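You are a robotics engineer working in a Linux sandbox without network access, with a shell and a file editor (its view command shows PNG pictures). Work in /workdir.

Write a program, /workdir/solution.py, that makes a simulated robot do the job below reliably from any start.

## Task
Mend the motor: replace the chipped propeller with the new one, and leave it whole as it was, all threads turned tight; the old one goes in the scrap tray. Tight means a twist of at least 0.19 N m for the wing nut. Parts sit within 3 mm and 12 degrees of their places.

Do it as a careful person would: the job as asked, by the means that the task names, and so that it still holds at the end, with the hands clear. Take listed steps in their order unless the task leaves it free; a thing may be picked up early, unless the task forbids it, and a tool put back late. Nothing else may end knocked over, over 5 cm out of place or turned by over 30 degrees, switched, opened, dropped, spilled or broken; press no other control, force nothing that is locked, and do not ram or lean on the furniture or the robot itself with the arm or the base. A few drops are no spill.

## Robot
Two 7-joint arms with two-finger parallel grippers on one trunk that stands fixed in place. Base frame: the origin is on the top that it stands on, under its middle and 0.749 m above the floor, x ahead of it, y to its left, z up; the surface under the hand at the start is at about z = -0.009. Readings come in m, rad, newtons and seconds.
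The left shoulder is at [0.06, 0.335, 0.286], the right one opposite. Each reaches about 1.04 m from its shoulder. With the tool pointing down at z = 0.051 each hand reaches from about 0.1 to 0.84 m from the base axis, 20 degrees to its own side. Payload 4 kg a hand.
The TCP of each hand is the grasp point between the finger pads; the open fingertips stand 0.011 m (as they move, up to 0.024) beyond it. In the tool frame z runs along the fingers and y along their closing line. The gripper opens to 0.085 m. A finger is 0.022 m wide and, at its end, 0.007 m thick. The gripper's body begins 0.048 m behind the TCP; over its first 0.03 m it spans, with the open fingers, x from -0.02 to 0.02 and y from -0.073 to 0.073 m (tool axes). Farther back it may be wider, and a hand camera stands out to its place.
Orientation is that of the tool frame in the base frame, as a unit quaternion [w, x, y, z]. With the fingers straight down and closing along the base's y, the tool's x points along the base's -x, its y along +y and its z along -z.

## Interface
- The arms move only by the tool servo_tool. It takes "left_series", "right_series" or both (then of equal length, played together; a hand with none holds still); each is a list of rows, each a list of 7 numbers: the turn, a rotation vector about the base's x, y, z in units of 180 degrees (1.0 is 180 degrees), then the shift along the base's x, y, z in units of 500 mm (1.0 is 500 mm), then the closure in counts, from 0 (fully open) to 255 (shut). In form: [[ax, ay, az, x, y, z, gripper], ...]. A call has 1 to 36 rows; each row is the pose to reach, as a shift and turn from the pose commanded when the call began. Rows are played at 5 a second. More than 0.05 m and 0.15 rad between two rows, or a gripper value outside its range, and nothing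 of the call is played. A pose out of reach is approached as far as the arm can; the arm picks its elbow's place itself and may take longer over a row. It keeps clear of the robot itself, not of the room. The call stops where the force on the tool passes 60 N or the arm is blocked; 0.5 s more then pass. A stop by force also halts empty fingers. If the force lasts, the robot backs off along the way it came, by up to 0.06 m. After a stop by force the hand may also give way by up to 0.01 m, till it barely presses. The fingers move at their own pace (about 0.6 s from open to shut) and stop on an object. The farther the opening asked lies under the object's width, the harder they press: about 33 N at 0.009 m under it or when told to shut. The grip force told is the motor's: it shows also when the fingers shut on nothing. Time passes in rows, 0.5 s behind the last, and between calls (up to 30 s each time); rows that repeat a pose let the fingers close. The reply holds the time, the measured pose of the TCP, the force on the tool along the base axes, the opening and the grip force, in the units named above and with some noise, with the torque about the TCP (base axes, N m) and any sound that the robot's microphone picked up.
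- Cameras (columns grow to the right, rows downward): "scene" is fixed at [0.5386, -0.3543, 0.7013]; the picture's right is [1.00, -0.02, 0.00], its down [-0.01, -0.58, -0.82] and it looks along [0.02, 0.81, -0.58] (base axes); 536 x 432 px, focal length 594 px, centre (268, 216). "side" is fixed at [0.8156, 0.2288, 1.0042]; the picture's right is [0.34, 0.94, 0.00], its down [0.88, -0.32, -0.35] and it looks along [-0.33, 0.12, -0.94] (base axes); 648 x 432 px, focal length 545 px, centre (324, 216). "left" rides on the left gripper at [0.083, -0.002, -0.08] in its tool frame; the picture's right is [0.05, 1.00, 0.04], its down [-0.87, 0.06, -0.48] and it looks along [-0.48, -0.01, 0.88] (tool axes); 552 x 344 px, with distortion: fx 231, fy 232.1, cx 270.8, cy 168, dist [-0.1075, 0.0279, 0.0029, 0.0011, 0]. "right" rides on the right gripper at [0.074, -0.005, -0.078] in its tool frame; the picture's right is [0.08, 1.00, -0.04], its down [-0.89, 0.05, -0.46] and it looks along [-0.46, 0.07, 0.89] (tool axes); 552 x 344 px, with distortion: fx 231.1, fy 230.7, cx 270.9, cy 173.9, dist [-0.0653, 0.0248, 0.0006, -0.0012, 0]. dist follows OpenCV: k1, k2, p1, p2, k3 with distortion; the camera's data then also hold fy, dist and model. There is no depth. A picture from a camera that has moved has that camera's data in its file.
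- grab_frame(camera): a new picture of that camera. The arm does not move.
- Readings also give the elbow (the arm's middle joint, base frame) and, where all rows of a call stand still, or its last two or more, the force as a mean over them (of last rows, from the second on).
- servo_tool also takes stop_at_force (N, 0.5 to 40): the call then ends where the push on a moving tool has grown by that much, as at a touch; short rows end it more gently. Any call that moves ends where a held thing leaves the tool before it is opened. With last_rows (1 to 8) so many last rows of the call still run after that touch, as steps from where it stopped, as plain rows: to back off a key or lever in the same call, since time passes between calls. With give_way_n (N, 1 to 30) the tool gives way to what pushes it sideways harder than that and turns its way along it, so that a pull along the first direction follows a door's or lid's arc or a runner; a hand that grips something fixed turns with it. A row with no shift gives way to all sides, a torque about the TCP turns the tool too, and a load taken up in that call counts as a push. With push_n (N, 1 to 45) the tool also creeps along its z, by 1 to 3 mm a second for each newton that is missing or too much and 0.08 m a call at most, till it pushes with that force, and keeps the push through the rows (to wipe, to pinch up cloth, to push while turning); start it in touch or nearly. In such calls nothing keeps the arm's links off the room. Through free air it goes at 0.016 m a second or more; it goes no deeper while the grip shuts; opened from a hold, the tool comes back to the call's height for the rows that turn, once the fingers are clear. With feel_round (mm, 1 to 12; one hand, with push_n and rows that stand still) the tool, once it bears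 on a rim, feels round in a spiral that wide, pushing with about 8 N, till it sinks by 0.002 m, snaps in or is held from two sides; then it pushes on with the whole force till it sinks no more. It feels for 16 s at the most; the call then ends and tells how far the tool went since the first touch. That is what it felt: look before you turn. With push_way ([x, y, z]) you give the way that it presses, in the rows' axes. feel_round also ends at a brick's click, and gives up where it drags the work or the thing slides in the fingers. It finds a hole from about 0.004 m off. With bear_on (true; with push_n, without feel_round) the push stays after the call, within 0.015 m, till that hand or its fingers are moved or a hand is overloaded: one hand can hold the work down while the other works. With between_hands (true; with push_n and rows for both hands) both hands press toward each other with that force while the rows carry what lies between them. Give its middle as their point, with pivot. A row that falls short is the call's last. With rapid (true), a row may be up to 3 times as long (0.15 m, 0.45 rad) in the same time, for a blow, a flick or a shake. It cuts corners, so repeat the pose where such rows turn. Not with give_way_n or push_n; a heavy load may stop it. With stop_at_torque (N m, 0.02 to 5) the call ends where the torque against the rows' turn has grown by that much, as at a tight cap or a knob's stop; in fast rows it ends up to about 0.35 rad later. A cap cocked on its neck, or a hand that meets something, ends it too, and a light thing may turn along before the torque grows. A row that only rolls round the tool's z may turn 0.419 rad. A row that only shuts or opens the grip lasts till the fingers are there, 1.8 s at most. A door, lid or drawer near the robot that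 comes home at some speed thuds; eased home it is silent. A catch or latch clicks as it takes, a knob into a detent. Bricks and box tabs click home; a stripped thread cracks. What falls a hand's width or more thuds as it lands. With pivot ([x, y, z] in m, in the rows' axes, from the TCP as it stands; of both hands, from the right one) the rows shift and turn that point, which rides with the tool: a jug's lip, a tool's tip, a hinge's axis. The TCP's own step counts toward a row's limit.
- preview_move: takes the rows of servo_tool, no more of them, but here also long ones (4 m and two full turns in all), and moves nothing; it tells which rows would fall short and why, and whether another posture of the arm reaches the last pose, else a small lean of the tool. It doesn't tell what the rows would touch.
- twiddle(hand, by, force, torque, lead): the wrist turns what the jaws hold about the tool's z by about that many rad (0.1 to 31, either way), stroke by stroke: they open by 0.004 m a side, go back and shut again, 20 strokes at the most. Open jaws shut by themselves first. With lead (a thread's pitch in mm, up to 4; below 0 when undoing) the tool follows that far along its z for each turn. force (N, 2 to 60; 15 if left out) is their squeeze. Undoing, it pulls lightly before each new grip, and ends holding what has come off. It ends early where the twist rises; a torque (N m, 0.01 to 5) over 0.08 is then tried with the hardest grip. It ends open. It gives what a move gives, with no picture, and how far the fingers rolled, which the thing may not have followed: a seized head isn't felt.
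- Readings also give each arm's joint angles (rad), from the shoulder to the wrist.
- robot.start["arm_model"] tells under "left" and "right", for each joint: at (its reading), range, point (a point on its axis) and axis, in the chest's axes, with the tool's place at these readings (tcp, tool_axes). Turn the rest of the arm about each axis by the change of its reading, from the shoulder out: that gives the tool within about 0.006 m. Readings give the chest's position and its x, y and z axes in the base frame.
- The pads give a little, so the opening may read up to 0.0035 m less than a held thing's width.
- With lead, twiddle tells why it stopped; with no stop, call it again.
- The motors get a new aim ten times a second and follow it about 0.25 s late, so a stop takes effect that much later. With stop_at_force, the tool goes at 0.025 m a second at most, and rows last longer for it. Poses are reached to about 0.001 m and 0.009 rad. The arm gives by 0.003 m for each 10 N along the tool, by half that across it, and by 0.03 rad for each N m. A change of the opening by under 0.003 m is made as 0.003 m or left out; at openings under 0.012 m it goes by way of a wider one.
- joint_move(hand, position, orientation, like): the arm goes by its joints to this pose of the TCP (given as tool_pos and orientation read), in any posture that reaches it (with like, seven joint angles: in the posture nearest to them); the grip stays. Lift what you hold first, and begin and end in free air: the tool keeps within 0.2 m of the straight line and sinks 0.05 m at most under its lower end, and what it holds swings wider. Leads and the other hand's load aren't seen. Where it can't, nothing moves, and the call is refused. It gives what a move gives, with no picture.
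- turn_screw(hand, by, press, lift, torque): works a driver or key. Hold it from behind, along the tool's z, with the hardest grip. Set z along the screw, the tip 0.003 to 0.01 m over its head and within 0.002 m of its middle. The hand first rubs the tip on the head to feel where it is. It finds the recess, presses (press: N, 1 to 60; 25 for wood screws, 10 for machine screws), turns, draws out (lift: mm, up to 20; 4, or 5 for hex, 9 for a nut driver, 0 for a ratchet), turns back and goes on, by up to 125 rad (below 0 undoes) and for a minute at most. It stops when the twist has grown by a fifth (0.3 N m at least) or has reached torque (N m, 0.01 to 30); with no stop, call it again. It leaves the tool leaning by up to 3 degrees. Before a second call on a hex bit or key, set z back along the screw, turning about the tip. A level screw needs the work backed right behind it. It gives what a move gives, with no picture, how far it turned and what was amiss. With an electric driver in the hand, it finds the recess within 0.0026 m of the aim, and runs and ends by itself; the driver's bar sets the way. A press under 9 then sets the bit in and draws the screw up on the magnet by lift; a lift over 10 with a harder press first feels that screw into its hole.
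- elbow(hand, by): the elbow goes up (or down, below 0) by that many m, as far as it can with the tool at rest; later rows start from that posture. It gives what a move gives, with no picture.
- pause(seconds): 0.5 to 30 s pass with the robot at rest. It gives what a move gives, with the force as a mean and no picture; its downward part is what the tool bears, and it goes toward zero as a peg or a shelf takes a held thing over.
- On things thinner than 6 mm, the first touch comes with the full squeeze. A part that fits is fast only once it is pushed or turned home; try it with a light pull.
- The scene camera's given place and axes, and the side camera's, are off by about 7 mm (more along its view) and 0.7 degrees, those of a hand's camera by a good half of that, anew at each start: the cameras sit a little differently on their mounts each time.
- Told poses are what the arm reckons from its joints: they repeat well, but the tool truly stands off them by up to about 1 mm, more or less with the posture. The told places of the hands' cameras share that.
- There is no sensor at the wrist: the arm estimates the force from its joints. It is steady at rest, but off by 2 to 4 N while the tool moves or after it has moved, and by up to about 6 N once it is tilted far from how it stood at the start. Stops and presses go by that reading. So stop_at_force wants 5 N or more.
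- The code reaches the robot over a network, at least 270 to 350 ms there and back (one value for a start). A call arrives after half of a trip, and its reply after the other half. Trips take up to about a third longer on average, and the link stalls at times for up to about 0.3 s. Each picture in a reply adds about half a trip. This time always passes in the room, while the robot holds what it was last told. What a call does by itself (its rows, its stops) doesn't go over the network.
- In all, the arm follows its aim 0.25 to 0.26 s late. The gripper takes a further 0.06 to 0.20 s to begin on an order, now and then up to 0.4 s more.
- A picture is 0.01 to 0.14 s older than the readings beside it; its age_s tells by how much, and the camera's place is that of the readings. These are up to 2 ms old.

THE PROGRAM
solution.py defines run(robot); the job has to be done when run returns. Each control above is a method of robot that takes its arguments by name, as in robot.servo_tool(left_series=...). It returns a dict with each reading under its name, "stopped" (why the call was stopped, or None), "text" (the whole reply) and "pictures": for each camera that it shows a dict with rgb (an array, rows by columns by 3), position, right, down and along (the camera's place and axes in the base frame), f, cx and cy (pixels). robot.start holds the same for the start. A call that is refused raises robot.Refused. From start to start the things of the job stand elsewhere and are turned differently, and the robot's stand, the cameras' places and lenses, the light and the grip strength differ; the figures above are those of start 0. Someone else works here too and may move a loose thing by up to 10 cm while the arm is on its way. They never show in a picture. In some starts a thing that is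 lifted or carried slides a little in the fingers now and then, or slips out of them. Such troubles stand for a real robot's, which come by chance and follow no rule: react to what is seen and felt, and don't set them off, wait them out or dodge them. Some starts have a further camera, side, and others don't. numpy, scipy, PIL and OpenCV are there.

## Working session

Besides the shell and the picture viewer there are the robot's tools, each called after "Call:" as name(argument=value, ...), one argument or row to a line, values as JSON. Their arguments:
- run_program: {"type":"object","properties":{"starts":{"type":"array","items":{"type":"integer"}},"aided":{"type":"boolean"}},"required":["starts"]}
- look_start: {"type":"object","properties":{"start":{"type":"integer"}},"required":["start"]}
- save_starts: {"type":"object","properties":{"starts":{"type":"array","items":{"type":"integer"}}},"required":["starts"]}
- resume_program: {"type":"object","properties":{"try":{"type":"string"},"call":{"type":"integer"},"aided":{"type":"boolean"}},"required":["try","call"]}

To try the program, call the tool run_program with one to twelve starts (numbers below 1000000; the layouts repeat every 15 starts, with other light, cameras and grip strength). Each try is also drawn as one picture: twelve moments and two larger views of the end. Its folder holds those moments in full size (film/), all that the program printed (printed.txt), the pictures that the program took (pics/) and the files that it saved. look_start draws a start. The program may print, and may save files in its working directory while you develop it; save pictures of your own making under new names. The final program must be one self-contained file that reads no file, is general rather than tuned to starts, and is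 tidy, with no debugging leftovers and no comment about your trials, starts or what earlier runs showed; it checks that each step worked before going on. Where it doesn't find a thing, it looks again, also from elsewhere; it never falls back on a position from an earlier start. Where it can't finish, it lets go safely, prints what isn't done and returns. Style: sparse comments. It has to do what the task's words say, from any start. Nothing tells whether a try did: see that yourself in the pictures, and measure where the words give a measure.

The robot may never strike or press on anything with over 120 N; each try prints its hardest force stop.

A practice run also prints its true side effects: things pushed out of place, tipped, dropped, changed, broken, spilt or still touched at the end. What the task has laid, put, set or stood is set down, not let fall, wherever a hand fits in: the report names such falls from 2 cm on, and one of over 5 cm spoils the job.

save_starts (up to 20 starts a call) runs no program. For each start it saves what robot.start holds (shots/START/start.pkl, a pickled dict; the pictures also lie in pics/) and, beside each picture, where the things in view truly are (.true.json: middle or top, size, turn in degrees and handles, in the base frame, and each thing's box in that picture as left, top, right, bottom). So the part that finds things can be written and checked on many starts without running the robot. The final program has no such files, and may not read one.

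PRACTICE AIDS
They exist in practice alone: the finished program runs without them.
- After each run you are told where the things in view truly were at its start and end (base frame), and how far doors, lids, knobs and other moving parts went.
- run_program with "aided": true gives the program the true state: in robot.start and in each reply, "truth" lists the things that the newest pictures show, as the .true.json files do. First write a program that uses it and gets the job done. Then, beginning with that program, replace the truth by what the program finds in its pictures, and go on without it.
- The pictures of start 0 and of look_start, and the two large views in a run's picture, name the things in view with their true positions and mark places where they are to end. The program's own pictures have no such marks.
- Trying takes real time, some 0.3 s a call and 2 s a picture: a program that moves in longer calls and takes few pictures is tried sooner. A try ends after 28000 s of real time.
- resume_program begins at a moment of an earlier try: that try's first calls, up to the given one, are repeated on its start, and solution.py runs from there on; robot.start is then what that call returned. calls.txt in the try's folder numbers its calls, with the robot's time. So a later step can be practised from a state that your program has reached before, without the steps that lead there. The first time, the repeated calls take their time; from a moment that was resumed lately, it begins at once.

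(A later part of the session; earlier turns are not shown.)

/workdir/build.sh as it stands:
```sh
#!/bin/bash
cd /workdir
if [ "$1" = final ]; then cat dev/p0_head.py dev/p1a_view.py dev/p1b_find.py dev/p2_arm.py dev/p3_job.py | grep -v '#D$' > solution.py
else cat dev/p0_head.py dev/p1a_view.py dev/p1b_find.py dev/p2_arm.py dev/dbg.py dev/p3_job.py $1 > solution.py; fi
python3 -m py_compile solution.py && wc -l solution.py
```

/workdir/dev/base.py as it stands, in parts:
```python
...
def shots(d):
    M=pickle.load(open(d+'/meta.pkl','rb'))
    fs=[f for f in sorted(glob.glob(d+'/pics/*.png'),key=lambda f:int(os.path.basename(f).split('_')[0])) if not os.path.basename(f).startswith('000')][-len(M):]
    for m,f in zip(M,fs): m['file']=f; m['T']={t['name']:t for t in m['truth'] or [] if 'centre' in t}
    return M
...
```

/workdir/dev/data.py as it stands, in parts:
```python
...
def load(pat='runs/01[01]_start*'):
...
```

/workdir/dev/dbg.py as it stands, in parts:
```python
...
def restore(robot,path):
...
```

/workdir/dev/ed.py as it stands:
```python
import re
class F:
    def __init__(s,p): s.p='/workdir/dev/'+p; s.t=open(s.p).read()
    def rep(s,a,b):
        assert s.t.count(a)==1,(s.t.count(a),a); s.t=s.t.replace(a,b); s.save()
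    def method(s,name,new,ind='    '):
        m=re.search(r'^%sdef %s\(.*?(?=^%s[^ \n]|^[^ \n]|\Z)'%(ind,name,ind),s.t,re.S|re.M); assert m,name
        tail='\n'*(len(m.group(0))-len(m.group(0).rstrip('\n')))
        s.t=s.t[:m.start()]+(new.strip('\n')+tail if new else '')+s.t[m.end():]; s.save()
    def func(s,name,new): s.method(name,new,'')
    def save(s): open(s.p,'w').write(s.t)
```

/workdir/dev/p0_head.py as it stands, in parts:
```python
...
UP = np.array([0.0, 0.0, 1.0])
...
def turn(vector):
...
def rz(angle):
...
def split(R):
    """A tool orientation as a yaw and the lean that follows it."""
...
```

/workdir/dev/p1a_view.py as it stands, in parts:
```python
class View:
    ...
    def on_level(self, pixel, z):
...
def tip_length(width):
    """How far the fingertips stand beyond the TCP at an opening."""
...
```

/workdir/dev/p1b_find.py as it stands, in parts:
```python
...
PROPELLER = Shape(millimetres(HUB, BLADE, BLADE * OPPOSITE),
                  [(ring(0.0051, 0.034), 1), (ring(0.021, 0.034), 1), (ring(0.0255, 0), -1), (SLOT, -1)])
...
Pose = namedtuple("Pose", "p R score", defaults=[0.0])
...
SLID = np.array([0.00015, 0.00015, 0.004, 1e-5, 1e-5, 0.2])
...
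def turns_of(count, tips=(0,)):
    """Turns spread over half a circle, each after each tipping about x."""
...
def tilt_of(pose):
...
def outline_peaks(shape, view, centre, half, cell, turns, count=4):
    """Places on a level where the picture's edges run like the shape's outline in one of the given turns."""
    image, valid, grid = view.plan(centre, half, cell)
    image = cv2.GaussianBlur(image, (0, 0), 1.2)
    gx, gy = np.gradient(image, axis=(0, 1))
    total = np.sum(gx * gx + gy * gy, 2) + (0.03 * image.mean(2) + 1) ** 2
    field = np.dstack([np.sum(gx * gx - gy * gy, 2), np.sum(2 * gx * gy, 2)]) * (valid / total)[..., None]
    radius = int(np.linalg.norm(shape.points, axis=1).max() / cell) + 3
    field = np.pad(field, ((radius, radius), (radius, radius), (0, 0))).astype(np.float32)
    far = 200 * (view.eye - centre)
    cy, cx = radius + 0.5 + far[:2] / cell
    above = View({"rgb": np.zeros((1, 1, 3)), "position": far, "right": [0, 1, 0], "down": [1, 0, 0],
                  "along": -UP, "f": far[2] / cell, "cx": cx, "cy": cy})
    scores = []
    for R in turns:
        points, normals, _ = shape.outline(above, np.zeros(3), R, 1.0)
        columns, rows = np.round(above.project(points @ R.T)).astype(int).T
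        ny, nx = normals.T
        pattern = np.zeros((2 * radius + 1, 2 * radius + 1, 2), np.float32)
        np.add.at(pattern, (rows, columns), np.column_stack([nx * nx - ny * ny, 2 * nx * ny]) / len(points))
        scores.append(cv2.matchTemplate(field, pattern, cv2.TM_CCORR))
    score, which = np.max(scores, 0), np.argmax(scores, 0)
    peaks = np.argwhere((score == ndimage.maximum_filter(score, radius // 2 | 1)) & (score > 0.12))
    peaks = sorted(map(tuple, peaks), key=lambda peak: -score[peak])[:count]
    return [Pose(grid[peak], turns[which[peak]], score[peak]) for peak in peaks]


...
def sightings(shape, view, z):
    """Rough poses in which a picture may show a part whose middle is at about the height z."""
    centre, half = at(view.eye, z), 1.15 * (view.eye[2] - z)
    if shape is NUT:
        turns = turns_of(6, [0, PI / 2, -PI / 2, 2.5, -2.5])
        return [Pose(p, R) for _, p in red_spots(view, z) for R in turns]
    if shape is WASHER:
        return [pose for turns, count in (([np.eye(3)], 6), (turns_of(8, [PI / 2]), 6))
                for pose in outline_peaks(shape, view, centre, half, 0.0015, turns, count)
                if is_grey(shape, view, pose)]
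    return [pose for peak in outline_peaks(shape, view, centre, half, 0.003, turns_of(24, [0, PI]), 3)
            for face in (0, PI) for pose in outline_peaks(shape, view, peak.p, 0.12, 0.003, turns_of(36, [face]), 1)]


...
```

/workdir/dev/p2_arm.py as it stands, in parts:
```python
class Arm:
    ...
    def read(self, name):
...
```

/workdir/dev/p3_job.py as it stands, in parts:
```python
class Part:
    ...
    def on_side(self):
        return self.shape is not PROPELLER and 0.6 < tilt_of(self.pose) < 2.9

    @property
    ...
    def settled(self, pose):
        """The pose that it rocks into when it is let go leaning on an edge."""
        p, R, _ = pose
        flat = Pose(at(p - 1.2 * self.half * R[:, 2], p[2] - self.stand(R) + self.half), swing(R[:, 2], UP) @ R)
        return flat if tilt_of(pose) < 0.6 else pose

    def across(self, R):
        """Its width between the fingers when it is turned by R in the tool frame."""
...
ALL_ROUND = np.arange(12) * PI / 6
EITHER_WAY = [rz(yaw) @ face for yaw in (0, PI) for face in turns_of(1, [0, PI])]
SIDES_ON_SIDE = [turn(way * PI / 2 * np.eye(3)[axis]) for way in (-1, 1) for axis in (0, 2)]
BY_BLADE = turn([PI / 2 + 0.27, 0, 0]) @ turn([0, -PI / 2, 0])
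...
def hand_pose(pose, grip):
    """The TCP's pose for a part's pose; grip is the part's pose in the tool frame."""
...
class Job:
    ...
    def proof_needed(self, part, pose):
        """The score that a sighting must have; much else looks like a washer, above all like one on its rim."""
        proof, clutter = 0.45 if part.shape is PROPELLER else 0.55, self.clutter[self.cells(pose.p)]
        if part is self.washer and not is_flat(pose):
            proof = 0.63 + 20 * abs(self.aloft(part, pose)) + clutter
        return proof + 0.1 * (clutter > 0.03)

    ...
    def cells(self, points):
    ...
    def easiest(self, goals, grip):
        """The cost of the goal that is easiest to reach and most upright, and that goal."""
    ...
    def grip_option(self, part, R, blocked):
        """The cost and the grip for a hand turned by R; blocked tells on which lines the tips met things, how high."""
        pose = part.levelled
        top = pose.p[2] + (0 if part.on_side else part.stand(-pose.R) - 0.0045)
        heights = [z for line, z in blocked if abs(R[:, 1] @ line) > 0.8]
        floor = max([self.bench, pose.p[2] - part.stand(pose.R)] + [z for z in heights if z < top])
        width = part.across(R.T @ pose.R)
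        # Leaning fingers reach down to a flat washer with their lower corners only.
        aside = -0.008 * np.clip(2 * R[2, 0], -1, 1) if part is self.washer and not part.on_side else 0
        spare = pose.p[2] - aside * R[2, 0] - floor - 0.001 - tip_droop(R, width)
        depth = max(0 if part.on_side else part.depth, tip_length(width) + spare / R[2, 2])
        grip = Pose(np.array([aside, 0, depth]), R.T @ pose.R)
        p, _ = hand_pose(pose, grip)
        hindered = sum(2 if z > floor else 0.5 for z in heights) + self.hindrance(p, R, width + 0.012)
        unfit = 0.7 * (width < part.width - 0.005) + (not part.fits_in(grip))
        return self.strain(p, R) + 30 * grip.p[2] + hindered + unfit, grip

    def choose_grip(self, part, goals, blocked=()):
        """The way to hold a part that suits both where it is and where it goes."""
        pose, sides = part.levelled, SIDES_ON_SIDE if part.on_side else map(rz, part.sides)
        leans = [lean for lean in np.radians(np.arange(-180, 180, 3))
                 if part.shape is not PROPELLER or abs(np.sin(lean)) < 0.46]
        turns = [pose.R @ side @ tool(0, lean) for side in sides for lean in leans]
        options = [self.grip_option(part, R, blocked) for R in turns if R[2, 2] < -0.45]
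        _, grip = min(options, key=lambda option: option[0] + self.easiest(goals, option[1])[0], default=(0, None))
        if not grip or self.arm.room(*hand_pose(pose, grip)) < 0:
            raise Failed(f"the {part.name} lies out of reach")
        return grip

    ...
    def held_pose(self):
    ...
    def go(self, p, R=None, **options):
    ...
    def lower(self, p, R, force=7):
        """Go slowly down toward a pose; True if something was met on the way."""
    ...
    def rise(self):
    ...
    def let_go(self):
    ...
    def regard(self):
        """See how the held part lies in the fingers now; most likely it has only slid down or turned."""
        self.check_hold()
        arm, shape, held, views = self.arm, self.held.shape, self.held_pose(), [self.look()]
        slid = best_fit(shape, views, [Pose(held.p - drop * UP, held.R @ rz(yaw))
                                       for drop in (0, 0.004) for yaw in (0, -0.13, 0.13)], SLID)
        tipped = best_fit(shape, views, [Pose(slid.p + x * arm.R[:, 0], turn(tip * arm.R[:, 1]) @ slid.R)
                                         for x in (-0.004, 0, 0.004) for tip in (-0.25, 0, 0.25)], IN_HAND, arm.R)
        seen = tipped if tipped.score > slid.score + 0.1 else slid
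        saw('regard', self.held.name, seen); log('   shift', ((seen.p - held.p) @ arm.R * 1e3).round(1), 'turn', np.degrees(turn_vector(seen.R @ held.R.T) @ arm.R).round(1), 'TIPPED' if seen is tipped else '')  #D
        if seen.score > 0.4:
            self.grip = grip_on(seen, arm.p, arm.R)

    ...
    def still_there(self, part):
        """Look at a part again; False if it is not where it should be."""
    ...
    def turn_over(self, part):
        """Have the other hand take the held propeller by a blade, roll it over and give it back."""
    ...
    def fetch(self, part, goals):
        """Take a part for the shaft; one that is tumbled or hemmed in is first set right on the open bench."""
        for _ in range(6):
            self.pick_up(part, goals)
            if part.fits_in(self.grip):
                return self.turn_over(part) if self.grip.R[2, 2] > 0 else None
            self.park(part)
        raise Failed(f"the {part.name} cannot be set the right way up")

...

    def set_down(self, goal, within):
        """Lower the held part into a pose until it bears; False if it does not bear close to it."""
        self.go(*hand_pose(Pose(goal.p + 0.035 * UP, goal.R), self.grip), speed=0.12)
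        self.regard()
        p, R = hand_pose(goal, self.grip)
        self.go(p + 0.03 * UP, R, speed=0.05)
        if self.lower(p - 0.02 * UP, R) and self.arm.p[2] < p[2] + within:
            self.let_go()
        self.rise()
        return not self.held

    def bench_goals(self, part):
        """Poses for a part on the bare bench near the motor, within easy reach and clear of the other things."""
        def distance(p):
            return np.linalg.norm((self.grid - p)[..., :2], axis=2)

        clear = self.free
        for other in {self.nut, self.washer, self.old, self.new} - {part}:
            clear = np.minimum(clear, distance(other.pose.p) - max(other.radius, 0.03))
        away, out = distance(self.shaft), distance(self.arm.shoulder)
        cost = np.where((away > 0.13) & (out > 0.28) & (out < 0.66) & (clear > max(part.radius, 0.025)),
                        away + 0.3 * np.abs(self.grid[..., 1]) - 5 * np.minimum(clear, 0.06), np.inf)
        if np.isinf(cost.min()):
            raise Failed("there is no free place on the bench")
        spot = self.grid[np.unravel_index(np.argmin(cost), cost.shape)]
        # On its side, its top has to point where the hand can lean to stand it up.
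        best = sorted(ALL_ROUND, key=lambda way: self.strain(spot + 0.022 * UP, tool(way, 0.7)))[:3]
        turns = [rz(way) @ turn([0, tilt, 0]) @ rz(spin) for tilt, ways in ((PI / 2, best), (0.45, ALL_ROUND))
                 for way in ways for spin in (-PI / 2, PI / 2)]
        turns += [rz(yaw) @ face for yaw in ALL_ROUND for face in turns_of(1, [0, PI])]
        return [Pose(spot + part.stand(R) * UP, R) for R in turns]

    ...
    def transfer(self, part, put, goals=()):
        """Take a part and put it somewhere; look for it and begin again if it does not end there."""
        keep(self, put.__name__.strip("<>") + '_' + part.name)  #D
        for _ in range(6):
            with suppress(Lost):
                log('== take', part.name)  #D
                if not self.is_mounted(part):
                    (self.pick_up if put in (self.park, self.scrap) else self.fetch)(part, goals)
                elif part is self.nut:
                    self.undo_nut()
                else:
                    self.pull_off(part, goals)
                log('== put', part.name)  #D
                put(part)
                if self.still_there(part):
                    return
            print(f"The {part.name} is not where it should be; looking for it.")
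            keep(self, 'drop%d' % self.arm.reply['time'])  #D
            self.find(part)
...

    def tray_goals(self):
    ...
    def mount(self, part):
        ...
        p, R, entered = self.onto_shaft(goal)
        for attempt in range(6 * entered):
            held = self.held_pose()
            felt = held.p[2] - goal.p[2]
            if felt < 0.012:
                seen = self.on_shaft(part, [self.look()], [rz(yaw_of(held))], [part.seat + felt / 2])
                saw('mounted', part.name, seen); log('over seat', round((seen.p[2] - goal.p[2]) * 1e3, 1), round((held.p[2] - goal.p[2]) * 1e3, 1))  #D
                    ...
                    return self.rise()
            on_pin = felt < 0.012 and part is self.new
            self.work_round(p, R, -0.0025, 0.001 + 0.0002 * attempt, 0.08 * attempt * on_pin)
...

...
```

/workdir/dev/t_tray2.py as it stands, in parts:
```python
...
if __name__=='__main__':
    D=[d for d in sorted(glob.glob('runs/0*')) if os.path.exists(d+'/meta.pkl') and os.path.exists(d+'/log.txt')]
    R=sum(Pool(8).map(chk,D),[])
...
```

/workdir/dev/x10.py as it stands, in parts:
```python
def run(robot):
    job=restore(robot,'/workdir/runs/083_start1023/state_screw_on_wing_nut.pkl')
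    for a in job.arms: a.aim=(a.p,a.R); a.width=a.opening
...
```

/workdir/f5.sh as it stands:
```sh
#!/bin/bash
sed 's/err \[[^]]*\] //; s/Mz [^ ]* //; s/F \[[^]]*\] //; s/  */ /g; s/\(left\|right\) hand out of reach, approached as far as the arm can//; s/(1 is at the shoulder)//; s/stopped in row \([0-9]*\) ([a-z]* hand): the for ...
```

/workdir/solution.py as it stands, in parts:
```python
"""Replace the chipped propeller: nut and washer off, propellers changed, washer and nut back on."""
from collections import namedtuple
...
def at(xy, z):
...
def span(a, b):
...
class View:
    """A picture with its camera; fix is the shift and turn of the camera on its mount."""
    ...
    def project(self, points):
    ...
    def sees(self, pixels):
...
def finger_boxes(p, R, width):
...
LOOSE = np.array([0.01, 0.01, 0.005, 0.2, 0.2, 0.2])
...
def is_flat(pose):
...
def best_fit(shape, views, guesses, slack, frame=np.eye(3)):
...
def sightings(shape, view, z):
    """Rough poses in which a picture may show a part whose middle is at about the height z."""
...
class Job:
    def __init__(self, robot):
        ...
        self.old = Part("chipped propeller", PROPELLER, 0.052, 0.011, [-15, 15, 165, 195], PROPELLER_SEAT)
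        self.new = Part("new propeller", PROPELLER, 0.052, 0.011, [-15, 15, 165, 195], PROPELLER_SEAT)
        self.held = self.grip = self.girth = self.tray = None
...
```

```bash
cd /workdir/dev && cp p3_job.py p3_job.bak6 && cp p1b_find.py p1b_find.bak6 && cat > _e.py <<'EOF'
from ed import F
f=F('p3_job.py')
f.rep('''        return self.shape is not PROPELLER and 0.6 < tilt_of(self.pose) < 2.9
''','''        least, most = (1.1, 2.0) if self.shape is PROPELLER else (0.6, 2.9)
        return least < tilt_of(self.pose) < most
''')
f.rep("return flat if tilt_of(pose) < 0.6 else pose","return flat if tilt_of(pose) < 1 else pose")
f.rep("for way in (-1, 1) for axis in (0, 2)]","for axis in (0, 2) for way in (-1, 1)]")
f.rep('''        depth = max(0 if part.on_side else part.depth, tip_length(width) + spare / R[2, 2])
''','''        least = 0.024 * (part.shape is PROPELLER) if part.on_side else part.depth
        depth = max(least, tip_length(width) + spare / R[2, 2])
''')
f.rep('''        options = [self.grip_option(part, R, blocked) for R in turns if R[2, 2] < -0.45]
''','''        options = [self.grip_option(part, R, blocked)
                   for R in turns if R[2, 2] < -0.45 and part.across(R.T @ pose.R) < 0.07]
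''')
f.rep("for drop in (0, 0.004) for yaw in (0, -0.13, 0.13)], SLID)","for drop in np.arange(5) * 0.0045 for yaw in (0, -0.13, 0.13)], SLID)")
f.method('set_down','''
    def bears_at(self, goal, within):
        """Whether the held part is down in a pose; where the hand stopped early, the part may have slid in it."""
        if self.held_pose().p[2] > goal.p[2] + within:
            self.regard()
        return self.held_pose().p[2] < goal.p[2] + within

    def set_down(self, goal, within):
        """Lower the held part into a pose until it bears; False if it does not bear close to it."""
        self.go(*hand_pose(Pose(goal.p + 0.035 * UP, goal.R), self.grip), speed=0.12)
        self.regard()
        p, R = hand_pose(goal, self.grip)
        self.go(p + 0.03 * UP, R, speed=0.05)
        if self.lower(p - 0.02 * UP, R) and self.bears_at(goal, within):
            self.let_go()
            if abs(R[2, 1]) > 0.5:
                self.go(self.arm.p - 0.05 * R[:, 2] - 0.015 * UP, speed=0.04)
        self.rise()
        return not self.held
''')
f.rep('''        turns = [rz(way) @ turn([0, tilt, 0]) @ rz(spin) for tilt, ways in ((PI / 2, best), (0.45, ALL_ROUND))
''','''        tipping = 0.8 if part.shape is PROPELLER else 0.45
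        turns = [rz(way) @ turn([0, tilt, 0]) @ rz(spin) for tilt, ways in ((PI / 2, best), (tipping, ALL_ROUND))
''')
f.rep("(self.pick_up if put in (self.park, self.scrap) else self.fetch)(part, goals)","(self.pick_up if put == self.park else self.fetch)(part, goals)")
f.rep('''"""Take a part for the shaft; one that is tumbled or hemmed in is first set right on the open bench."""''','''"""Take a part in a good grip; one that is tumbled or hemmed in is first set right on the open bench."""''')
f.rep("return self.turn_over(part) if self.grip.R[2, 2] > 0 else None","return self.turn_over(part) if part is self.new and self.grip.R[2, 2] > 0 else None")
f.rep('''            held = self.held_pose()
            felt = held.p[2] - goal.p[2]
            if felt < 0.012:
''','''            low, held = self.bears_at(goal, 0.012), self.held_pose()
            if low:
                felt = held.p[2] - goal.p[2]
''')
f.rep("on_pin = felt < 0.012 and part is self.new","on_pin = low and part is self.new")
g=F('p1b_find.py')
g.rep('''    return [pose for peak in outline_peaks(shape, view, centre, half, 0.003, turns_of(24, [0, PI]), 3)
            for face in (0, PI) for pose in outline_peaks(shape, view, peak.p, 0.12, 0.003, turns_of(36, [face]), 1)]
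''','''    return [pose for faces in ([0, PI], [-PI / 2, PI / 2])
            for peak in outline_peaks(shape, view, centre, half, 0.003, turns_of(24, {0, PI, *faces}), 3)
            for face in faces for pose in outline_peaks(shape, view, peak.p, 0.12, 0.003, turns_of(36, [face]), 1)]
''')
EOF
python3 _e.py; cd .. && ./build.sh dev/x6.py; ls dev | tr '\n' ' '; grep -E " 363.1 | 372.4 " runs/086_start465/calls.txt runs/081_start439/calls.txt; grep -E " 31[0-9]\.[0-9] " runs/085_start457/calls.txt; grep -h "shift \[" runs/0[5-8]*/log.txt | sed 's/.*shift \[\([^]]*\)\].*/\1/' | awk '$3>2.5{printf "%s ",$3} END{print NR}'
```

```text
1562 solution.py
_e.py base.py c1.py cal.pkl data.py dbg.py e1.py e2.py e3.py e4.py e5.py e6.py e7.py ed.py final_055.py final_082.py fitnut.py fitprop.py ik.py lib0.py p0_head.py p1a_view.py p1b_find.bak6 p1b_find.py p2_arm.py p3_job.bak1 p3_job.bak2 p3_job.bak3 p3_job.bak4 p3_job.bak5 p3_job.bak6 p3_job.py prop.pkl t_a.py t_b.py t_cal.py t_free.py t_geo.py t_grip.py t_hand.py t_lay.py t_leg.py t_lie.py t_map.py t_motor.py t_part.py t_peak.py t_red.py t_reg.py t_tray.py t_tray2.py t_wash.py x1.py x10.py x2.py x3.py x4.py x5.py x6.py x7.py x8.py x9.py runs/086_start465/calls.txt:175 363.1 s servo_tool
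runs/081_start439/calls.txt:180 372.4 s servo_tool
147 310.6 s servo_tool
148 310.9 s grab_frame
149 313.6 s servo_tool
150 313.9 s grab_frame
151 315.7 s servo_tool
152 318.1 s servo_tool
3.5 3.9 3.2 4.6 3.5 3.8 4.7 5.1 3.8 3.4 7.3 7.4 3.3 6.7 6.1 2.6 13.6 6.4 7.4 9.3 4. 2.8 6.6 4.9 3.4 5.3 7.1 5.7 6.3 3. 3.4 3.9 4.2 417
```

```bash
cd /workdir && cat > dev/t_side.py <<'EOF'
import sys,glob,json,pickle,time,os
sys.path.insert(0,'/workdir'); os.chdir('/tmp')
from solution import *
from PIL import Image
def views(d):
    meta=pickle.load(open(d+'/meta.pkl','rb'))
    fs=sorted(f for f in glob.glob(d+'/pics/*.png') if '/000_' not in f)
    assert len(fs)==len(meta)
    for f,m in zip(fs,meta):
        c=json.load(open(f[:-4]+'.json')); c['rgb']=np.array(Image.open(f).convert('RGB'))
        yield View(c,m['fix'],finger_boxes(m['p'],m['R'],m['opening'])),m
for d,name in(('086_start465','new propeller'),('081_start439','chipped propeller')):
    for k,(v,m) in enumerate(views('/workdir/runs/'+d)):
        t=[t for t in m['truth'] or [] if t['name']==name and 80<(t.get('tilt') or 0)<100]
        if not t: continue
        c=np.array(t[0]['centre']); z=m['bench']+0.02
        out=[]
        for faces in([0,PI],[-PI/2,PI/2],[0,PI,-PI/2,PI/2]):
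            pk=outline_peaks(PROPELLER,v,at(v.eye,z),1.15*(v.eye[2]-z),0.003,turns_of(24,faces),3)
            out.append(int(min([span(p.p,c) for p in pk]+[.999])*1e3))
        s=[p for p in sightings(PROPELLER,v,z) if not is_flat(p) and span(p.p,c)<0.02]
        f=best_fit(PROPELLER,[v],s,LOOSE)
        print(d,k,bool(v.sees(v.project(c)[None])[0]),out,len(s),'%.2f'%f.score,(1e3*(f.p-c)).round(),np.degrees(tilt_of(f)).round())
EOF
python3 dev/t_side.py
```

```text
086_start465 36 False [552, 530, 530] 0 0.00 [-380.  -23.  -17.] 0.0
086_start465 37 True [500, 519, 519] 0 0.00 [-380.  -23.  -17.] 0.0
086_start465 38 False [466, 509, 509] 0 0.00 [-380.  -23.  -17.] 0.0
086_start465 39 False [463, 518, 518] 0 0.00 [-380.  -23.  -17.] 0.0
086_start465 40 True [29, 506, 506] 0 0.00 [-380.  -23.  -17.] 0.0
086_start465 41 True [551, 532, 532] 0 0.00 [-380.  -23.  -17.] 0.0
086_start465 42 True [12, 4, 4] 4 0.75 [-0. -0. -3.] 90.0
086_start465 43 True [9, 3, 3] 6 0.74 [-0. -0. -3.] 91.0
086_start465 44 True [1, 2, 2] 2 0.71 [-0.  1. -4.] 92.0
086_start465 45 True [2, 2, 2] 4 0.73 [-0.  0. -2.] 91.0
086_start465 46 True [2, 2, 2] 4 0.76 [ 1.  1. -7.] 91.0
086_start465 47 True [4, 2, 2] 4 0.80 [ -1.   2. -12.] 92.0
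086_start465 48 True [1, 2, 2] 4 0.72 [ -0.  -1. -12.] 90.0
086_start465 49 True [20, 54, 54] 2 0.78 [ -7.  -1. -13.] 90.0
086_start465 50 True [1, 261, 261] 0 0.00 [-380.  -23.  -17.] 0.0
086_start465 51 True [378, 339, 339] 0 0.00 [-380.  -23.  -17.] 0.0
086_start465 52 True [14, 24, 24] 2 0.65 [ 0. -1. -4.] 90.0
086_start465 53 True [8, 60, 60] 2 0.65 [-1. -2. -5.] 90.0
086_start465 54 True [16, 18, 18] 4 0.87 [-0. -1. -1.] 91.0Traceback (most recent call last):
  File "/workdir/dev/t_side.py", line 21, in <module>
    s=[p for p in sightings(PROPELLER,v,z) if not is_flat(p) and span(p.p,c)<0.02]
                  ~~~~~~~~~^^^^^^^^^^^^^^^
  File "/workdir/solution.py", line 465, in sightings
    for face in faces for pose in outline_peaks(shape, view, peak.p, 0.12, 0.003, turns_of(36, [face]), 1)]
                                  ~~~~~~~~~~~~~^^^^^^^^^^^^^^^^^^^^^^^^^^^^^^^^^^^^^^^^^^^^^^^^^^^^^^^^^^^
  File "/workdir/solution.py", line 440, in outline_peaks
    np.add.at(pattern, (rows, columns), np.column_stack([nx * nx - ny * ny, 2 * nx * ny]) / len(points))
    ~~~~~~~~~^^^^^^^^^^^^^^^^^^^^^^^^^^^^^^^^^^^^^^^^^^^^^^^^^^^^^^^^^^^^^^^^^^^^^^^^^^^^^^^^^^^^^^^^^^^
IndexError: index 73 is out of bounds for axis 0 with size 73
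```

```bash
cd /workdir/dev && cat > _e.py <<'EOF'
from ed import F
g=F('p1b_find.py')
g.rep("columns, rows = np.round(above.project(points @ R.T)).astype(int).T","columns, rows = np.round(above.project(points @ R.T)).clip(0, 2 * radius).astype(int).T")
g.rep('''    return [pose for faces in ([0, PI], [-PI / 2, PI / 2])
            for peak in outline_peaks(shape, view, centre, half, 0.003, turns_of(24, {0, PI, *faces}), 3)
            for face in faces for pose in outline_peaks(shape, view, peak.p, 0.12, 0.003, turns_of(36, [face]), 1)]
''','''    faces, sides = [0, PI], [-PI / 2, PI / 2]
    return [pose for rough, fine in ((faces, faces + sides), (sides, sides))
            for peak in outline_peaks(shape, view, centre, half, 0.003, turns_of(24, rough), 3)
            for tip in fine for pose in outline_peaks(shape, view, peak.p, 0.12, 0.003, turns_of(36, [tip]), 1)]
''')
EOF
python3 _e.py; cd .. && ./build.sh dev/x6.py; python3 dev/t_side.py | tail -19
python3 - <<'EOF'
s=open('/workdir/dev/t_side.py').read().split("for d,name")[0]
s+='''
from itertools import islice
from multiprocessing import Pool
def one(d):
    vm=list(islice(views(d),3)); vs=[v for v,_ in vm]
    bench=pickle.load(open(d+'/meta.pkl','rb'))[-1]['bench']; z=bench+0.02
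    c=[t['centre'] for _,m in vm for t in m['truth'] if t['name']=='new propeller'][0]
    t0=time.process_time()
    gs=[Pose(v.on_level(v.project(g.p),z+up),g.R) for v in vs for g in sightings(PROPELLER,v,z) for up in(0,0.014)]
    a=best_fit(PROPELLER,vs,[g for g in gs if is_flat(g)],LOOSE); b=best_fit(PROPELLER,vs,[g for g in gs if not is_flat(g)],LOOSE)
    return '%s flat %.2f %dmm side %.2f %dmm z%d %ds'%(d[-3:],a.score,span(a.p,c)*1e3,b.score,span(b.p,c)*1e3,(b.p[2]-bench)*1e3,time.process_time()-t0)
cv2.setNumThreads(0)
with Pool(4) as p: print('\\n'.join(p.map(one,sorted(glob.glob('/workdir/runs/08[56]_*')))))
'''
open('/workdir/dev/t_side2.py','w').write(s)
EOF
OMP_NUM_THREADS=1 python3 dev/t_side2.py
```

```text
1563 solution.py
086_start465 54 True [16, 18, 18] 9 0.87 [-0. -1. -1.] 91.0
086_start465 55 True [14, 447, 447] 2 0.69 [  5.  -2. -12.] 90.0
086_start465 56 True [13, 5, 5] 4 0.72 [ 2.  0. -6.] 92.0
086_start465 57 True [15, 15, 15] 6 0.74 [ 11.  -1. -14.] 91.0
086_start465 58 True [3, 12, 12] 9 0.80 [ 1.  2. -4.] 92.0
086_start465 59 True [4, 224, 224] 4 0.83 [ 0.  3. -4.] 91.0
086_start465 60 False [66, 330, 330] 2 0.66 [-4.  1. -5.] 94.0
081_start439 38 True [5, 37, 37] 4 0.73 [0. 0. 2.] 91.0
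081_start439 39 True [8, 5, 5] 8 0.78 [0. 1. 1.] 91.0
081_start439 40 True [8, 33, 33] 4 0.79 [-0.  1.  3.] 90.0
081_start439 41 True [8, 33, 33] 2 0.82 [-0.  1.  0.] 90.0
081_start439 42 True [5, 34, 34] 4 0.79 [-0.  1. -2.] 91.0
081_start439 43 True [3, 29, 29] 3 0.74 [ 0.  2. -2.] 90.0
081_start439 44 True [17, 232, 232] 2 0.78 [0. 2. 1.] 91.0
081_start439 45 True [273, 35, 35] 0 0.00 [-646. -489.  -23.] 0.0
081_start439 46 True [20, 56, 56] 3 0.76 [ 6.  0. -7.] 89.0
081_start439 47 True [3, 236, 236] 1 0.78 [-1.  1. -0.] 91.0
081_start439 48 True [10, 37, 37] 6 0.75 [-1.  1.  1.] 92.0
081_start439 49 True [3, 59, 59] 4 0.81 [-0.  2. -1.] 92.0
450 flat 0.53 4mm side 0.29 12mm z17 9s
451 flat 0.69 1mm side 0.35 18mm z20 9s
452 flat 0.39 10mm side 0.28 7mm z17 9s
453 flat 0.41 6mm side 0.29 244mm z21 9s
454 flat 0.71 2mm side 0.39 502mm z29 9s
455 flat 0.52 4mm side 0.35 19mm z14 9s
456 flat 0.46 11mm side 0.37 498mm z55 9s
457 flat 0.46 8mm side 0.35 420mm z28 9s
458 flat 0.49 4mm side 0.35 372mm z15 9s
459 flat 0.48 9mm side 0.36 3mm z16 9s
460 flat 0.57 14mm side 0.32 10mm z8 9s
461 flat 0.54 5mm side 0.37 10mm z13 9s
462 flat 0.39 10mm side 0.34 5mm z16 9s
463 flat 0.76 1mm side 0.37 8mm z6 9s
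464 flat 0.44 10mm side 0.37 34mm z36 9s
465 flat 0.62 4mm side 0.33 297mm z12 9s
466 flat 0.69 4mm side 0.42 21mm z24 9s
467 flat 0.44 4mm side 0.31 369mm z23 9s
468 flat 0.51 5mm side 0.33 7mm z18 9s
469 flat 0.51 5mm side 0.31 14mm z13 9s
470 flat 0.52 8mm side 0.33 4mm z14 9s
471 flat 0.53 11mm side 0.35 212mm z19 9s
472 flat 0.60 1mm side 0.40 1mm z16 9s
473 flat 0.48 13mm side 0.34 30mm z41 9s
```

```bash
cd /workdir/dev && cat > _e.py <<'EOF'
from ed import F
f=F('p3_job.py')
f.rep('''        proof, clutter = 0.45 if part.shape is PROPELLER else 0.55, self.clutter[self.cells(pose.p)]
''','''        clutter = self.clutter[self.cells(pose.p)]
        proof = 0.45 if part.shape is PROPELLER and abs(pose.R[2, 2]) > 0.5 else 0.55
''')
EOF
python3 _e.py; cd .. && ./build.sh dev/x6.py
```

```text
1564 solution.py
```

Call:
resume_program(
  try="086_start465",
  call=175,
  aided=true,
)

```text
start 465: the program ran to its end; ended at 544 s after 73 calls; force stops 0; side effects: none; picture: runs/087_start465/film.png
truly, at the start (base frame, m): new propeller middle [0.381, 0.322, 0.008], turned -70.0 degrees; zinc anode washer middle [0.505, 0.412, 0.099], turned 46.0 degrees; wing nut middle [0.505, 0.412, 0.114], turned 46.0 degrees; chipped propeller middle [0.505, 0.412, 0.078], turned 46.0 degrees; scrap tray top [0.649, 0.559, -0.006], turned 54.0 degrees; leaflet middle [0.399, 0.677, 0.123], turned 47.0 degrees
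truly, at the end (base frame, m): new propeller middle [0.504, 0.411, 0.078], turned 46.0 degrees; zinc anode washer middle [0.609, 0.287, -0.005], turned 90.0 degrees; wing nut middle [0.523, 0.243, 0.001], turned 95.0 degrees; chipped propeller middle [0.65, 0.558, 0.012], turned -36.0 degrees; scrap tray top [0.649, 0.559, -0.006], turned 54.0 degrees; leaflet middle [0.399, 0.677, 0.123], turned 47.0 degrees; scrap tray middle [0.649, 0.559, 0.002], turned 54.0 degrees
The new propeller is not where it should be; looking for it.
OK new propeller
```

Call:
resume_program(
  try="081_start439",
  call=180,
  aided=true,
)

```text
start 439: the program ran to its end; ended at 495 s after 56 calls; force stops 0; side effects: tp old was dropped, not set down; picture: runs/088_start439/film.png
truly, at the start (base frame, m): new propeller middle [0.478, 0.155, 0.01], turned -42.0 degrees; zinc anode washer middle [0.532, 0.378, 0.101], turned 43.0 degrees; wing nut middle [0.532, 0.378, 0.117], turned -139.0 degrees; chipped propeller middle [0.532, 0.378, 0.08], turned 43.0 degrees; scrap tray top [0.667, 0.496, -0.004], turned 50.0 degrees; leaflet middle [0.369, 0.677, 0.126], turned 45.0 degrees
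truly, at the end (base frame, m): new propeller middle [0.478, 0.155, 0.01], turned -42.0 degrees; zinc anode washer middle [0.677, 0.308, -0.003], turned -77.0 degrees; wing nut middle [0.617, 0.239, 0.003], turned 120.0 degrees; chipped propeller middle [0.667, 0.497, 0.014], turned -40.0 degrees; scrap tray top [0.667, 0.496, -0.004], turned 50.0 degrees; scrap tray middle [0.667, 0.496, 0.004], turned 50.0 degrees; leaflet middle [0.369, 0.677, 0.126], turned 45.0 degrees
OK chipped propeller
```

```bash
cd /workdir && for r in 087_start465 088_start439; do cat runs/$r/log.txt | ./f5.sh 125 | grep -v "score 0.00\|reach t\|eased\|shift" | head -36; echo; done
```

```text
part_in new propeller #2 [ 0.4454 0.6173 -0.0037] yaw 57.3 tilt 2.8 score 0.29 ERR [ 65.4 594.3 -20.7] yaw 44.3 tilt 91
part_in new propeller #2 [0.3977 0.5433 0.0063] yaw 41.7 tilt 93.4 score 0.34 ERR [ 17.7 520.3 -10.7] yaw 28.7 tilt 91
part_in new propeller #5 [0.3743 0.0071 0.0079] yaw 16.0 tilt 25.1 score 0.45 ERR [ -5.7 -15.9 -9.1] yaw 3.0 tilt 91
part_in new propeller #5 [0.379 0.0219 0.0157] yaw 12.6 tilt 91.5 score 0.86 ERR [-1. -1.1 -1.3] yaw -0.4 tilt 91
STATE mount_new propeller t=417.2 [ 1.14 0.344 0.541 1.435 -0.178 1.412 -2.838]
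== take new propeller
 go t=421.9 p [0.3648 0.0228 0.1726] yaw -167.3 roll 1.01 lean [-0.1 -6.2] open 0.0583 
again new propeller #6 [0.3804 0.0237 0.0157] yaw 12.4 tilt 90.5 score 0.76 ERR [ 0.4 0.7 -1.3] yaw -0.6 tilt 91
again new propeller #7 [0.3798 0.0235 0.0157] yaw 12.3 tilt 90.0 score 0.64 ERR [-0.2 0.5 -1.3] yaw -0.7 tilt 91
again new propeller #8 [0.3793 0.0232 0.0157] yaw 12.4 tilt 89.9 score 0.56 ERR [-0.7 0.2 -1.3] yaw -0.6 tilt 91
 closed t=434.0 p [0.3772 0.0234 0.0399] yaw -167.8 roll 0.98 lean [-0. -6.1] open 0.034 
 go t=435.4 p [0.3758 0.0238 0.0517] yaw -167.8 roll 0.99 lean [-0. -6.1] open 0.034 
 go t=437.4 p [0.366 0.0242 0.1468] yaw -167.8 roll 1.00 lean [-0.3 -6.1] open 0.034 
 go t=439.0 p [0.3661 0.0238 0.1735] yaw -167.8 roll 1.00 lean [-0.3 -6.1] open 0.034 
 go t=443.4 p [0.4042 0.1105 0.1732] yaw 117.7 roll -0.52 lean [ 16.2 -41.4] open 0.034 
spot [ 0.42 0.117 -0.009] clear 0.1019803902718557 valid 1.0 0.0
 go t=446.3 p [0.4039 0.1109 0.0735] yaw 117.7 roll -0.52 lean [ 16.2 -41.4] open 0.034 
regard new propeller #10 [0.4192 0.1172 0.0572] yaw 123.3 tilt 43.0 score 0.68 ERR [0.2 0.2 0.2] yaw 2.3 tilt 45
 go t=448.4 p [0.4047 0.1125 0.0682] yaw 116.0 roll -0.55 lean [ 10.4 -41.3] open 0.034 
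 go t=452.3 p [0.4048 0.1128 0.0383] yaw 116.1 roll -0.55 lean [ 10.2 -41.3] open 0.034 TOUCH 15
 go t=455.5 p [0.3717 0.1046 0.0603] yaw 116.1 roll -0.49 lean [ 10.1 -41.2] open 0.0497 
 go t=457.7 p [0.3717 0.1047 0.1732] yaw 116.2 roll -0.49 lean [ 10. -41.1] open 0.0497 
 JOINTS [ 0.642 0.209 0.026 1.26 -0.005 1.672 0.501] t=463.7 p [0.3846 0.0955 0.4198] yaw 116.0 roll -0.49 lean [0. 0.] open 
 go t=468.5 p [0.4066 0.1091 0.1727] yaw 105.1 roll -0.74 lean [-0.2 -0. ] open 0.0767 
again new propeller #11 [0.4112 0.1108 0.0078] yaw 120.1 tilt 0.0 score 0.13 ERR [14.2 7.8 -0.2] yaw -17.9 tilt 0
 go t=470.9 p [0.4058 0.1098 0.2679] yaw 105.1 roll -0.74 lean [-0.2 -0.1] open 0.0767 
STATE drop470 t=470.9 [ 0.538 0.279 -0.033 1.66 0.007 1.199 0.737]
part_in new propeller #14 [0.397 0.1032 0.0078] yaw 138.1 tilt 0.0 score 0.70 ERR [-0. 0.2 -0.2] yaw 0.1 tilt 0
part_in new propeller #14 [0.4048 0.1028 0.0015] yaw 115.2 tilt 87.4 score 0.27 ERR [ 7.8 -0.2 -6.5] yaw -22.8 tilt 0
== take new propeller
 go t=503.2 p [0.3968 0.103 0.1728] yaw 123.1 roll -0.40 lean [-0.1 -0.1] open 0.0764 
again new propeller #15 [0.3968 0.1028 0.0078] yaw 138.0 tilt 0.0 score 0.68 ERR [-0.2 -0.2 -0.2] yaw 0.0 tilt 0
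again new propeller #16 [0.3967 0.1032 0.0078] yaw 138.0 tilt 0.0 score 0.65 ERR [-0.3 0.2 -0.2] yaw 0.0 tilt 0
again new propeller #17 [0.3964 0.1031 0.0078] yaw 138.2 tilt 0.0 score 0.59 ERR [-0.6 0.1 -0.2] yaw 0.2 tilt 0
 closed t=516.3 p [0.3967 0.1028 0.0192] yaw 123.2 roll -0.40 lean [-0.1 -0.1] open 0.05 
 go t=517.7 p [0.3961 0.1032 0.0309] yaw 123.2 roll -0.40 lean [-0.1 -0.1] open 0.05 

part_in chipped propeller #2 [0.5405 0.4435 0.011 ] yaw 137.1 tilt 175.5 score 0.26 ERR [-105.5 -45.5 -12. ] yaw -12.9 tilt 9
part_in chipped propeller #2 [0.6461 0.4898 0.0236] yaw 150.2 tilt 91.0 score 0.75 ERR [0.1 0.8 0.6] yaw 0.2 tilt 91
STATE scrap_chipped propeller t=401.0 [ 0.108 0.904 0.958 1.002 -0.7 1.52 -1.689]
== take chipped propeller
 go t=406.8 p [0.6328 0.4943 0.1753] yaw 150.3 roll -0.80 lean [-2. -5.6] open 0.0585 
again chipped propeller #3 [0.6459 0.4899 0.0236] yaw 150.3 tilt 91.4 score 0.76 ERR [-0.1 0.9 0.6] yaw 0.3 tilt 91
again chipped propeller #4 [0.646 0.4896 0.0237] yaw 150.4 tilt 91.4 score 0.70 ERR [-0. 0.6 0.7] yaw 0.4 tilt 91
again chipped propeller #5 [0.6458 0.4895 0.0238] yaw 150.4 tilt 91.2 score 0.65 ERR [-0.2 0.5 0.8] yaw 0.4 tilt 91
 closed t=420.4 p [0.6434 0.4904 0.0474] yaw 150.3 roll -0.79 lean [-1.9 -5.5] open 0.034 
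 go t=421.8 p [0.6418 0.4908 0.0595] yaw 150.3 roll -0.79 lean [-1.9 -5.5] open 0.034 
 go t=423.8 p [0.6323 0.4944 0.1548] yaw 150.3 roll -0.80 lean [-1.9 -5.5] open 0.034 
 go t=425.2 p [0.6325 0.4951 0.1758] yaw 150.3 roll -0.80 lean [-1.9 -5.5] open 0.034 
 go t=430.0 p [0.2829 0.1648 0.1757] yaw 152.6 roll 0.16 lean [-41.6 16.1] open 0.034 
spot [ 0.277 0.149 -0.006] clear 0.12175795661885921 valid 1.0 0.0
 go t=432.8 p [0.2826 0.1649 0.0762] yaw 152.6 roll 0.16 lean [-41.6 16.1] open 0.034 
regard chipped propeller #7 [0.2768 0.1492 0.0588] yaw -30.2 tilt 45.8 score 0.70 ERR [-0.2 1.2 -0.2] yaw 0.8 tilt 45
 go t=434.7 p [0.2828 0.1648 0.0718] yaw 152.6 roll 0.17 lean [-41.6 16.1] open 0.034 
 go t=438.7 p [0.2827 0.1644 0.04 ] yaw 152.6 roll 0.17 lean [-41.6 16.1] open 0.034 TOUCH 16
 go t=442.1 p [0.2946 0.1974 0.0611] yaw 152.6 roll 0.04 lean [-41.6 16.1] open 0.0495 
 go t=444.3 p [0.2953 0.1979 0.176 ] yaw 152.6 roll 0.04 lean [-41.6 16.1] open 0.0495 
 JOINTS [ 0.471 0.209 -0.052 1.26 0.014 1.67 -0.049] t=450.2 p [0.409 0.1341 0.4199] yaw 152.9 roll 0.04 lean [-0.1 -0.2] ope
 go t=455.2 p [0.2838 0.1617 0.1756] yaw 164.8 roll 0.38 lean [0.1 0.1] open 0.0767 
again chipped propeller #8 [0.2788 0.1575 0.011 ] yaw -26.3 tilt 0.0 score 0.67 ERR [0.8 0.5 1. ] yaw -0.3 tilt 0
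again chipped propeller #9 [0.2785 0.1575 0.011 ] yaw -26.2 tilt 0.0 score 0.66 ERR [0.5 0.5 1. ] yaw -0.2 tilt 0
again chipped propeller #10 [0.2787 0.1574 0.011 ] yaw -26.2 tilt 0.0 score 0.62 ERR [0.7 0.4 1. ] yaw -0.2 tilt 0
 closed t=468.4 p [0.2783 0.1575 0.0221] yaw 168.9 roll 0.47 lean [ 0.1 -0. ] open 0.05 
 go t=469.8 p [0.2782 0.1574 0.0341] yaw 168.9 roll 0.47 lean [0. 0.] open 0.05 
 go t=471.8 p [0.2784 0.1571 0.1292] yaw 168.9 roll 0.47 lean [0. 0.] open 0.05 
== put chipped propeller
 go t=473.4 p [0.2782 0.1574 0.1762] yaw 168.9 roll 0.47 lean [0. 0.1] open 0.05 
 go t=478.4 p [0.6667 0.4975 0.1759] yaw 155.3 roll -0.70 lean [ 0.2 -0.2] open 0.05 
tray scrap tray #11 [0.667 0.497 0.005] yaw 49.9 tilt 0.0 score 0.84 ERR [0. 1. 1.] yaw -0.1 tilt 0
 go t=481.2 p [0.6672 0.4974 0.0599] yaw 155.3 roll -0.70 lean [ 0.1 -0.1] open 0.05 
regard chipped propeller #12 [0.6674 0.4973 0.0492] yaw -39.7 tilt 0.2 score 0.62 ERR [0.4 0.3 1.2] yaw 0.3 tilt 0
 go t=483.2 p [0.6666 0.498 0.0549] yaw 155.3 roll -0.70 lean [ 0.2 -0.2] open 0.05 
 go t=487.2 p [0.6668 0.4977 0.0264] yaw 155.3 roll -0.70 lean [ 0.1 -0.2] open 0.05 TOUCH 16
```

```bash
cd /workdir && cat > dev/x11.py <<'EOF'
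def run(robot):
    job=restore(robot,'/workdir/runs/085_start457/state_scrap_chipped_propeller.pkl')
    old=job.old; grip=job.choose_grip(old,job.tray_goals())
    a=job.arm; a.aim=(a.p,a.R); a.width=0
    job.held,job.grip,job.girth=old,grip,0.052
    _,goal=job.easiest(job.tray_goals(),grip)
    if a.p[2]>0.05: print('set down',job.set_down(goal,0.005))
    else:
        print('bears',job.bears_at(goal,0.005)); job.let_go(); job.rise()
    old.pose=goal; print(job.still_there(old))
    print(''.join(l for l in open('log.txt') if 'regard' in l or 'shift' in l))
EOF
./build.sh dev/x11.py
```

```text
1557 solution.py
```

Call:
resume_program(
  try="085_start457",
  call=149,
  aided=true,
)

```text
start 457: the program ran to its end; ended at 326 s after 7 calls; force stops 0; side effects: none; picture: runs/089_start457/film.png
truly, at the start (base frame, m): new propeller middle [0.492, 0.188, 0.012], turned -152.0 degrees; zinc anode washer middle [0.468, 0.384, 0.104], turned 47.0 degrees; wing nut middle [0.468, 0.384, 0.119], turned 47.0 degrees; chipped propeller middle [0.468, 0.384, 0.082], turned 47.0 degrees; scrap tray top [0.585, 0.554, -0.001], turned 60.0 degrees; leaflet middle [0.315, 0.633, 0.128], turned 57.0 degrees; yellow plug middle [0.071, 0.143, 0.003], turned 106.0 degrees
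truly, at the end (base frame, m): new propeller middle [0.492, 0.188, 0.012], turned -152.0 degrees; zinc anode washer middle [0.338, 0.229, 0.0], turned 1.0 degrees; wing nut middle [0.607, 0.309, 0.006], turned 120.0 degrees; chipped propeller middle [0.584, 0.552, 0.016], turned -30.0 degrees; scrap tray top [0.585, 0.554, -0.001], turned 60.0 degrees; scrap tray middle [0.585, 0.554, 0.006], turned 60.0 degrees; leaflet middle [0.315, 0.633, 0.128], turned 57.0 degrees
set down True
True
regard chipped propeller #0 [0.5842 0.5525 0.0336] yaw -30.4 tilt 0.0 score 0.66 ERR [ 0.2 -0.5  0.6] yaw -0.4 tilt 1
   shift [ 0.2 -0.  17.9] turn [ 0.   0.  -0.2]
```

Call:
resume_program(
  try="085_start457",
  call=152,
  aided=true,
)

```text
start 457: the program ran to its end; ended at 324 s after 4 calls; force stops 0; side effects: none; picture: runs/090_start457/film.png
truly, at the start (base frame, m): new propeller middle [0.492, 0.188, 0.012], turned -152.0 degrees; zinc anode washer middle [0.468, 0.384, 0.104], turned 47.0 degrees; wing nut middle [0.468, 0.384, 0.119], turned 47.0 degrees; chipped propeller middle [0.468, 0.384, 0.082], turned 47.0 degrees; scrap tray top [0.585, 0.554, -0.001], turned 60.0 degrees; leaflet middle [0.315, 0.633, 0.128], turned 57.0 degrees; yellow plug middle [0.071, 0.143, 0.003], turned 106.0 degrees
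truly, at the end (base frame, m): new propeller middle [0.492, 0.188, 0.012], turned -152.0 degrees; zinc anode washer middle [0.338, 0.229, 0.0], turned 1.0 degrees; wing nut middle [0.607, 0.309, 0.006], turned 120.0 degrees; chipped propeller middle [0.585, 0.553, 0.016], turned -30.0 degrees; scrap tray top [0.585, 0.554, -0.001], turned 60.0 degrees; scrap tray middle [0.585, 0.554, 0.006], turned 60.0 degrees; leaflet middle [0.315, 0.633, 0.128], turned 57.0 degrees
bears True
True
regard chipped propeller #0 [0.5848 0.5533 0.0167] yaw -29.9 tilt 0.1 score 0.64 ERR [-0.2  0.3  0.7] yaw 0.1 tilt 0
   shift [ 0.4  0.3 17.4] turn [ 0.   0.  -0.1]
```

```bash
cd /workdir && ./build.sh final && cp solution.py dev/final_091.py && awk 'length>120' solution.py | wc -l && ./build.sh
```

```text
1464 solution.py
0
1546 solution.py
```

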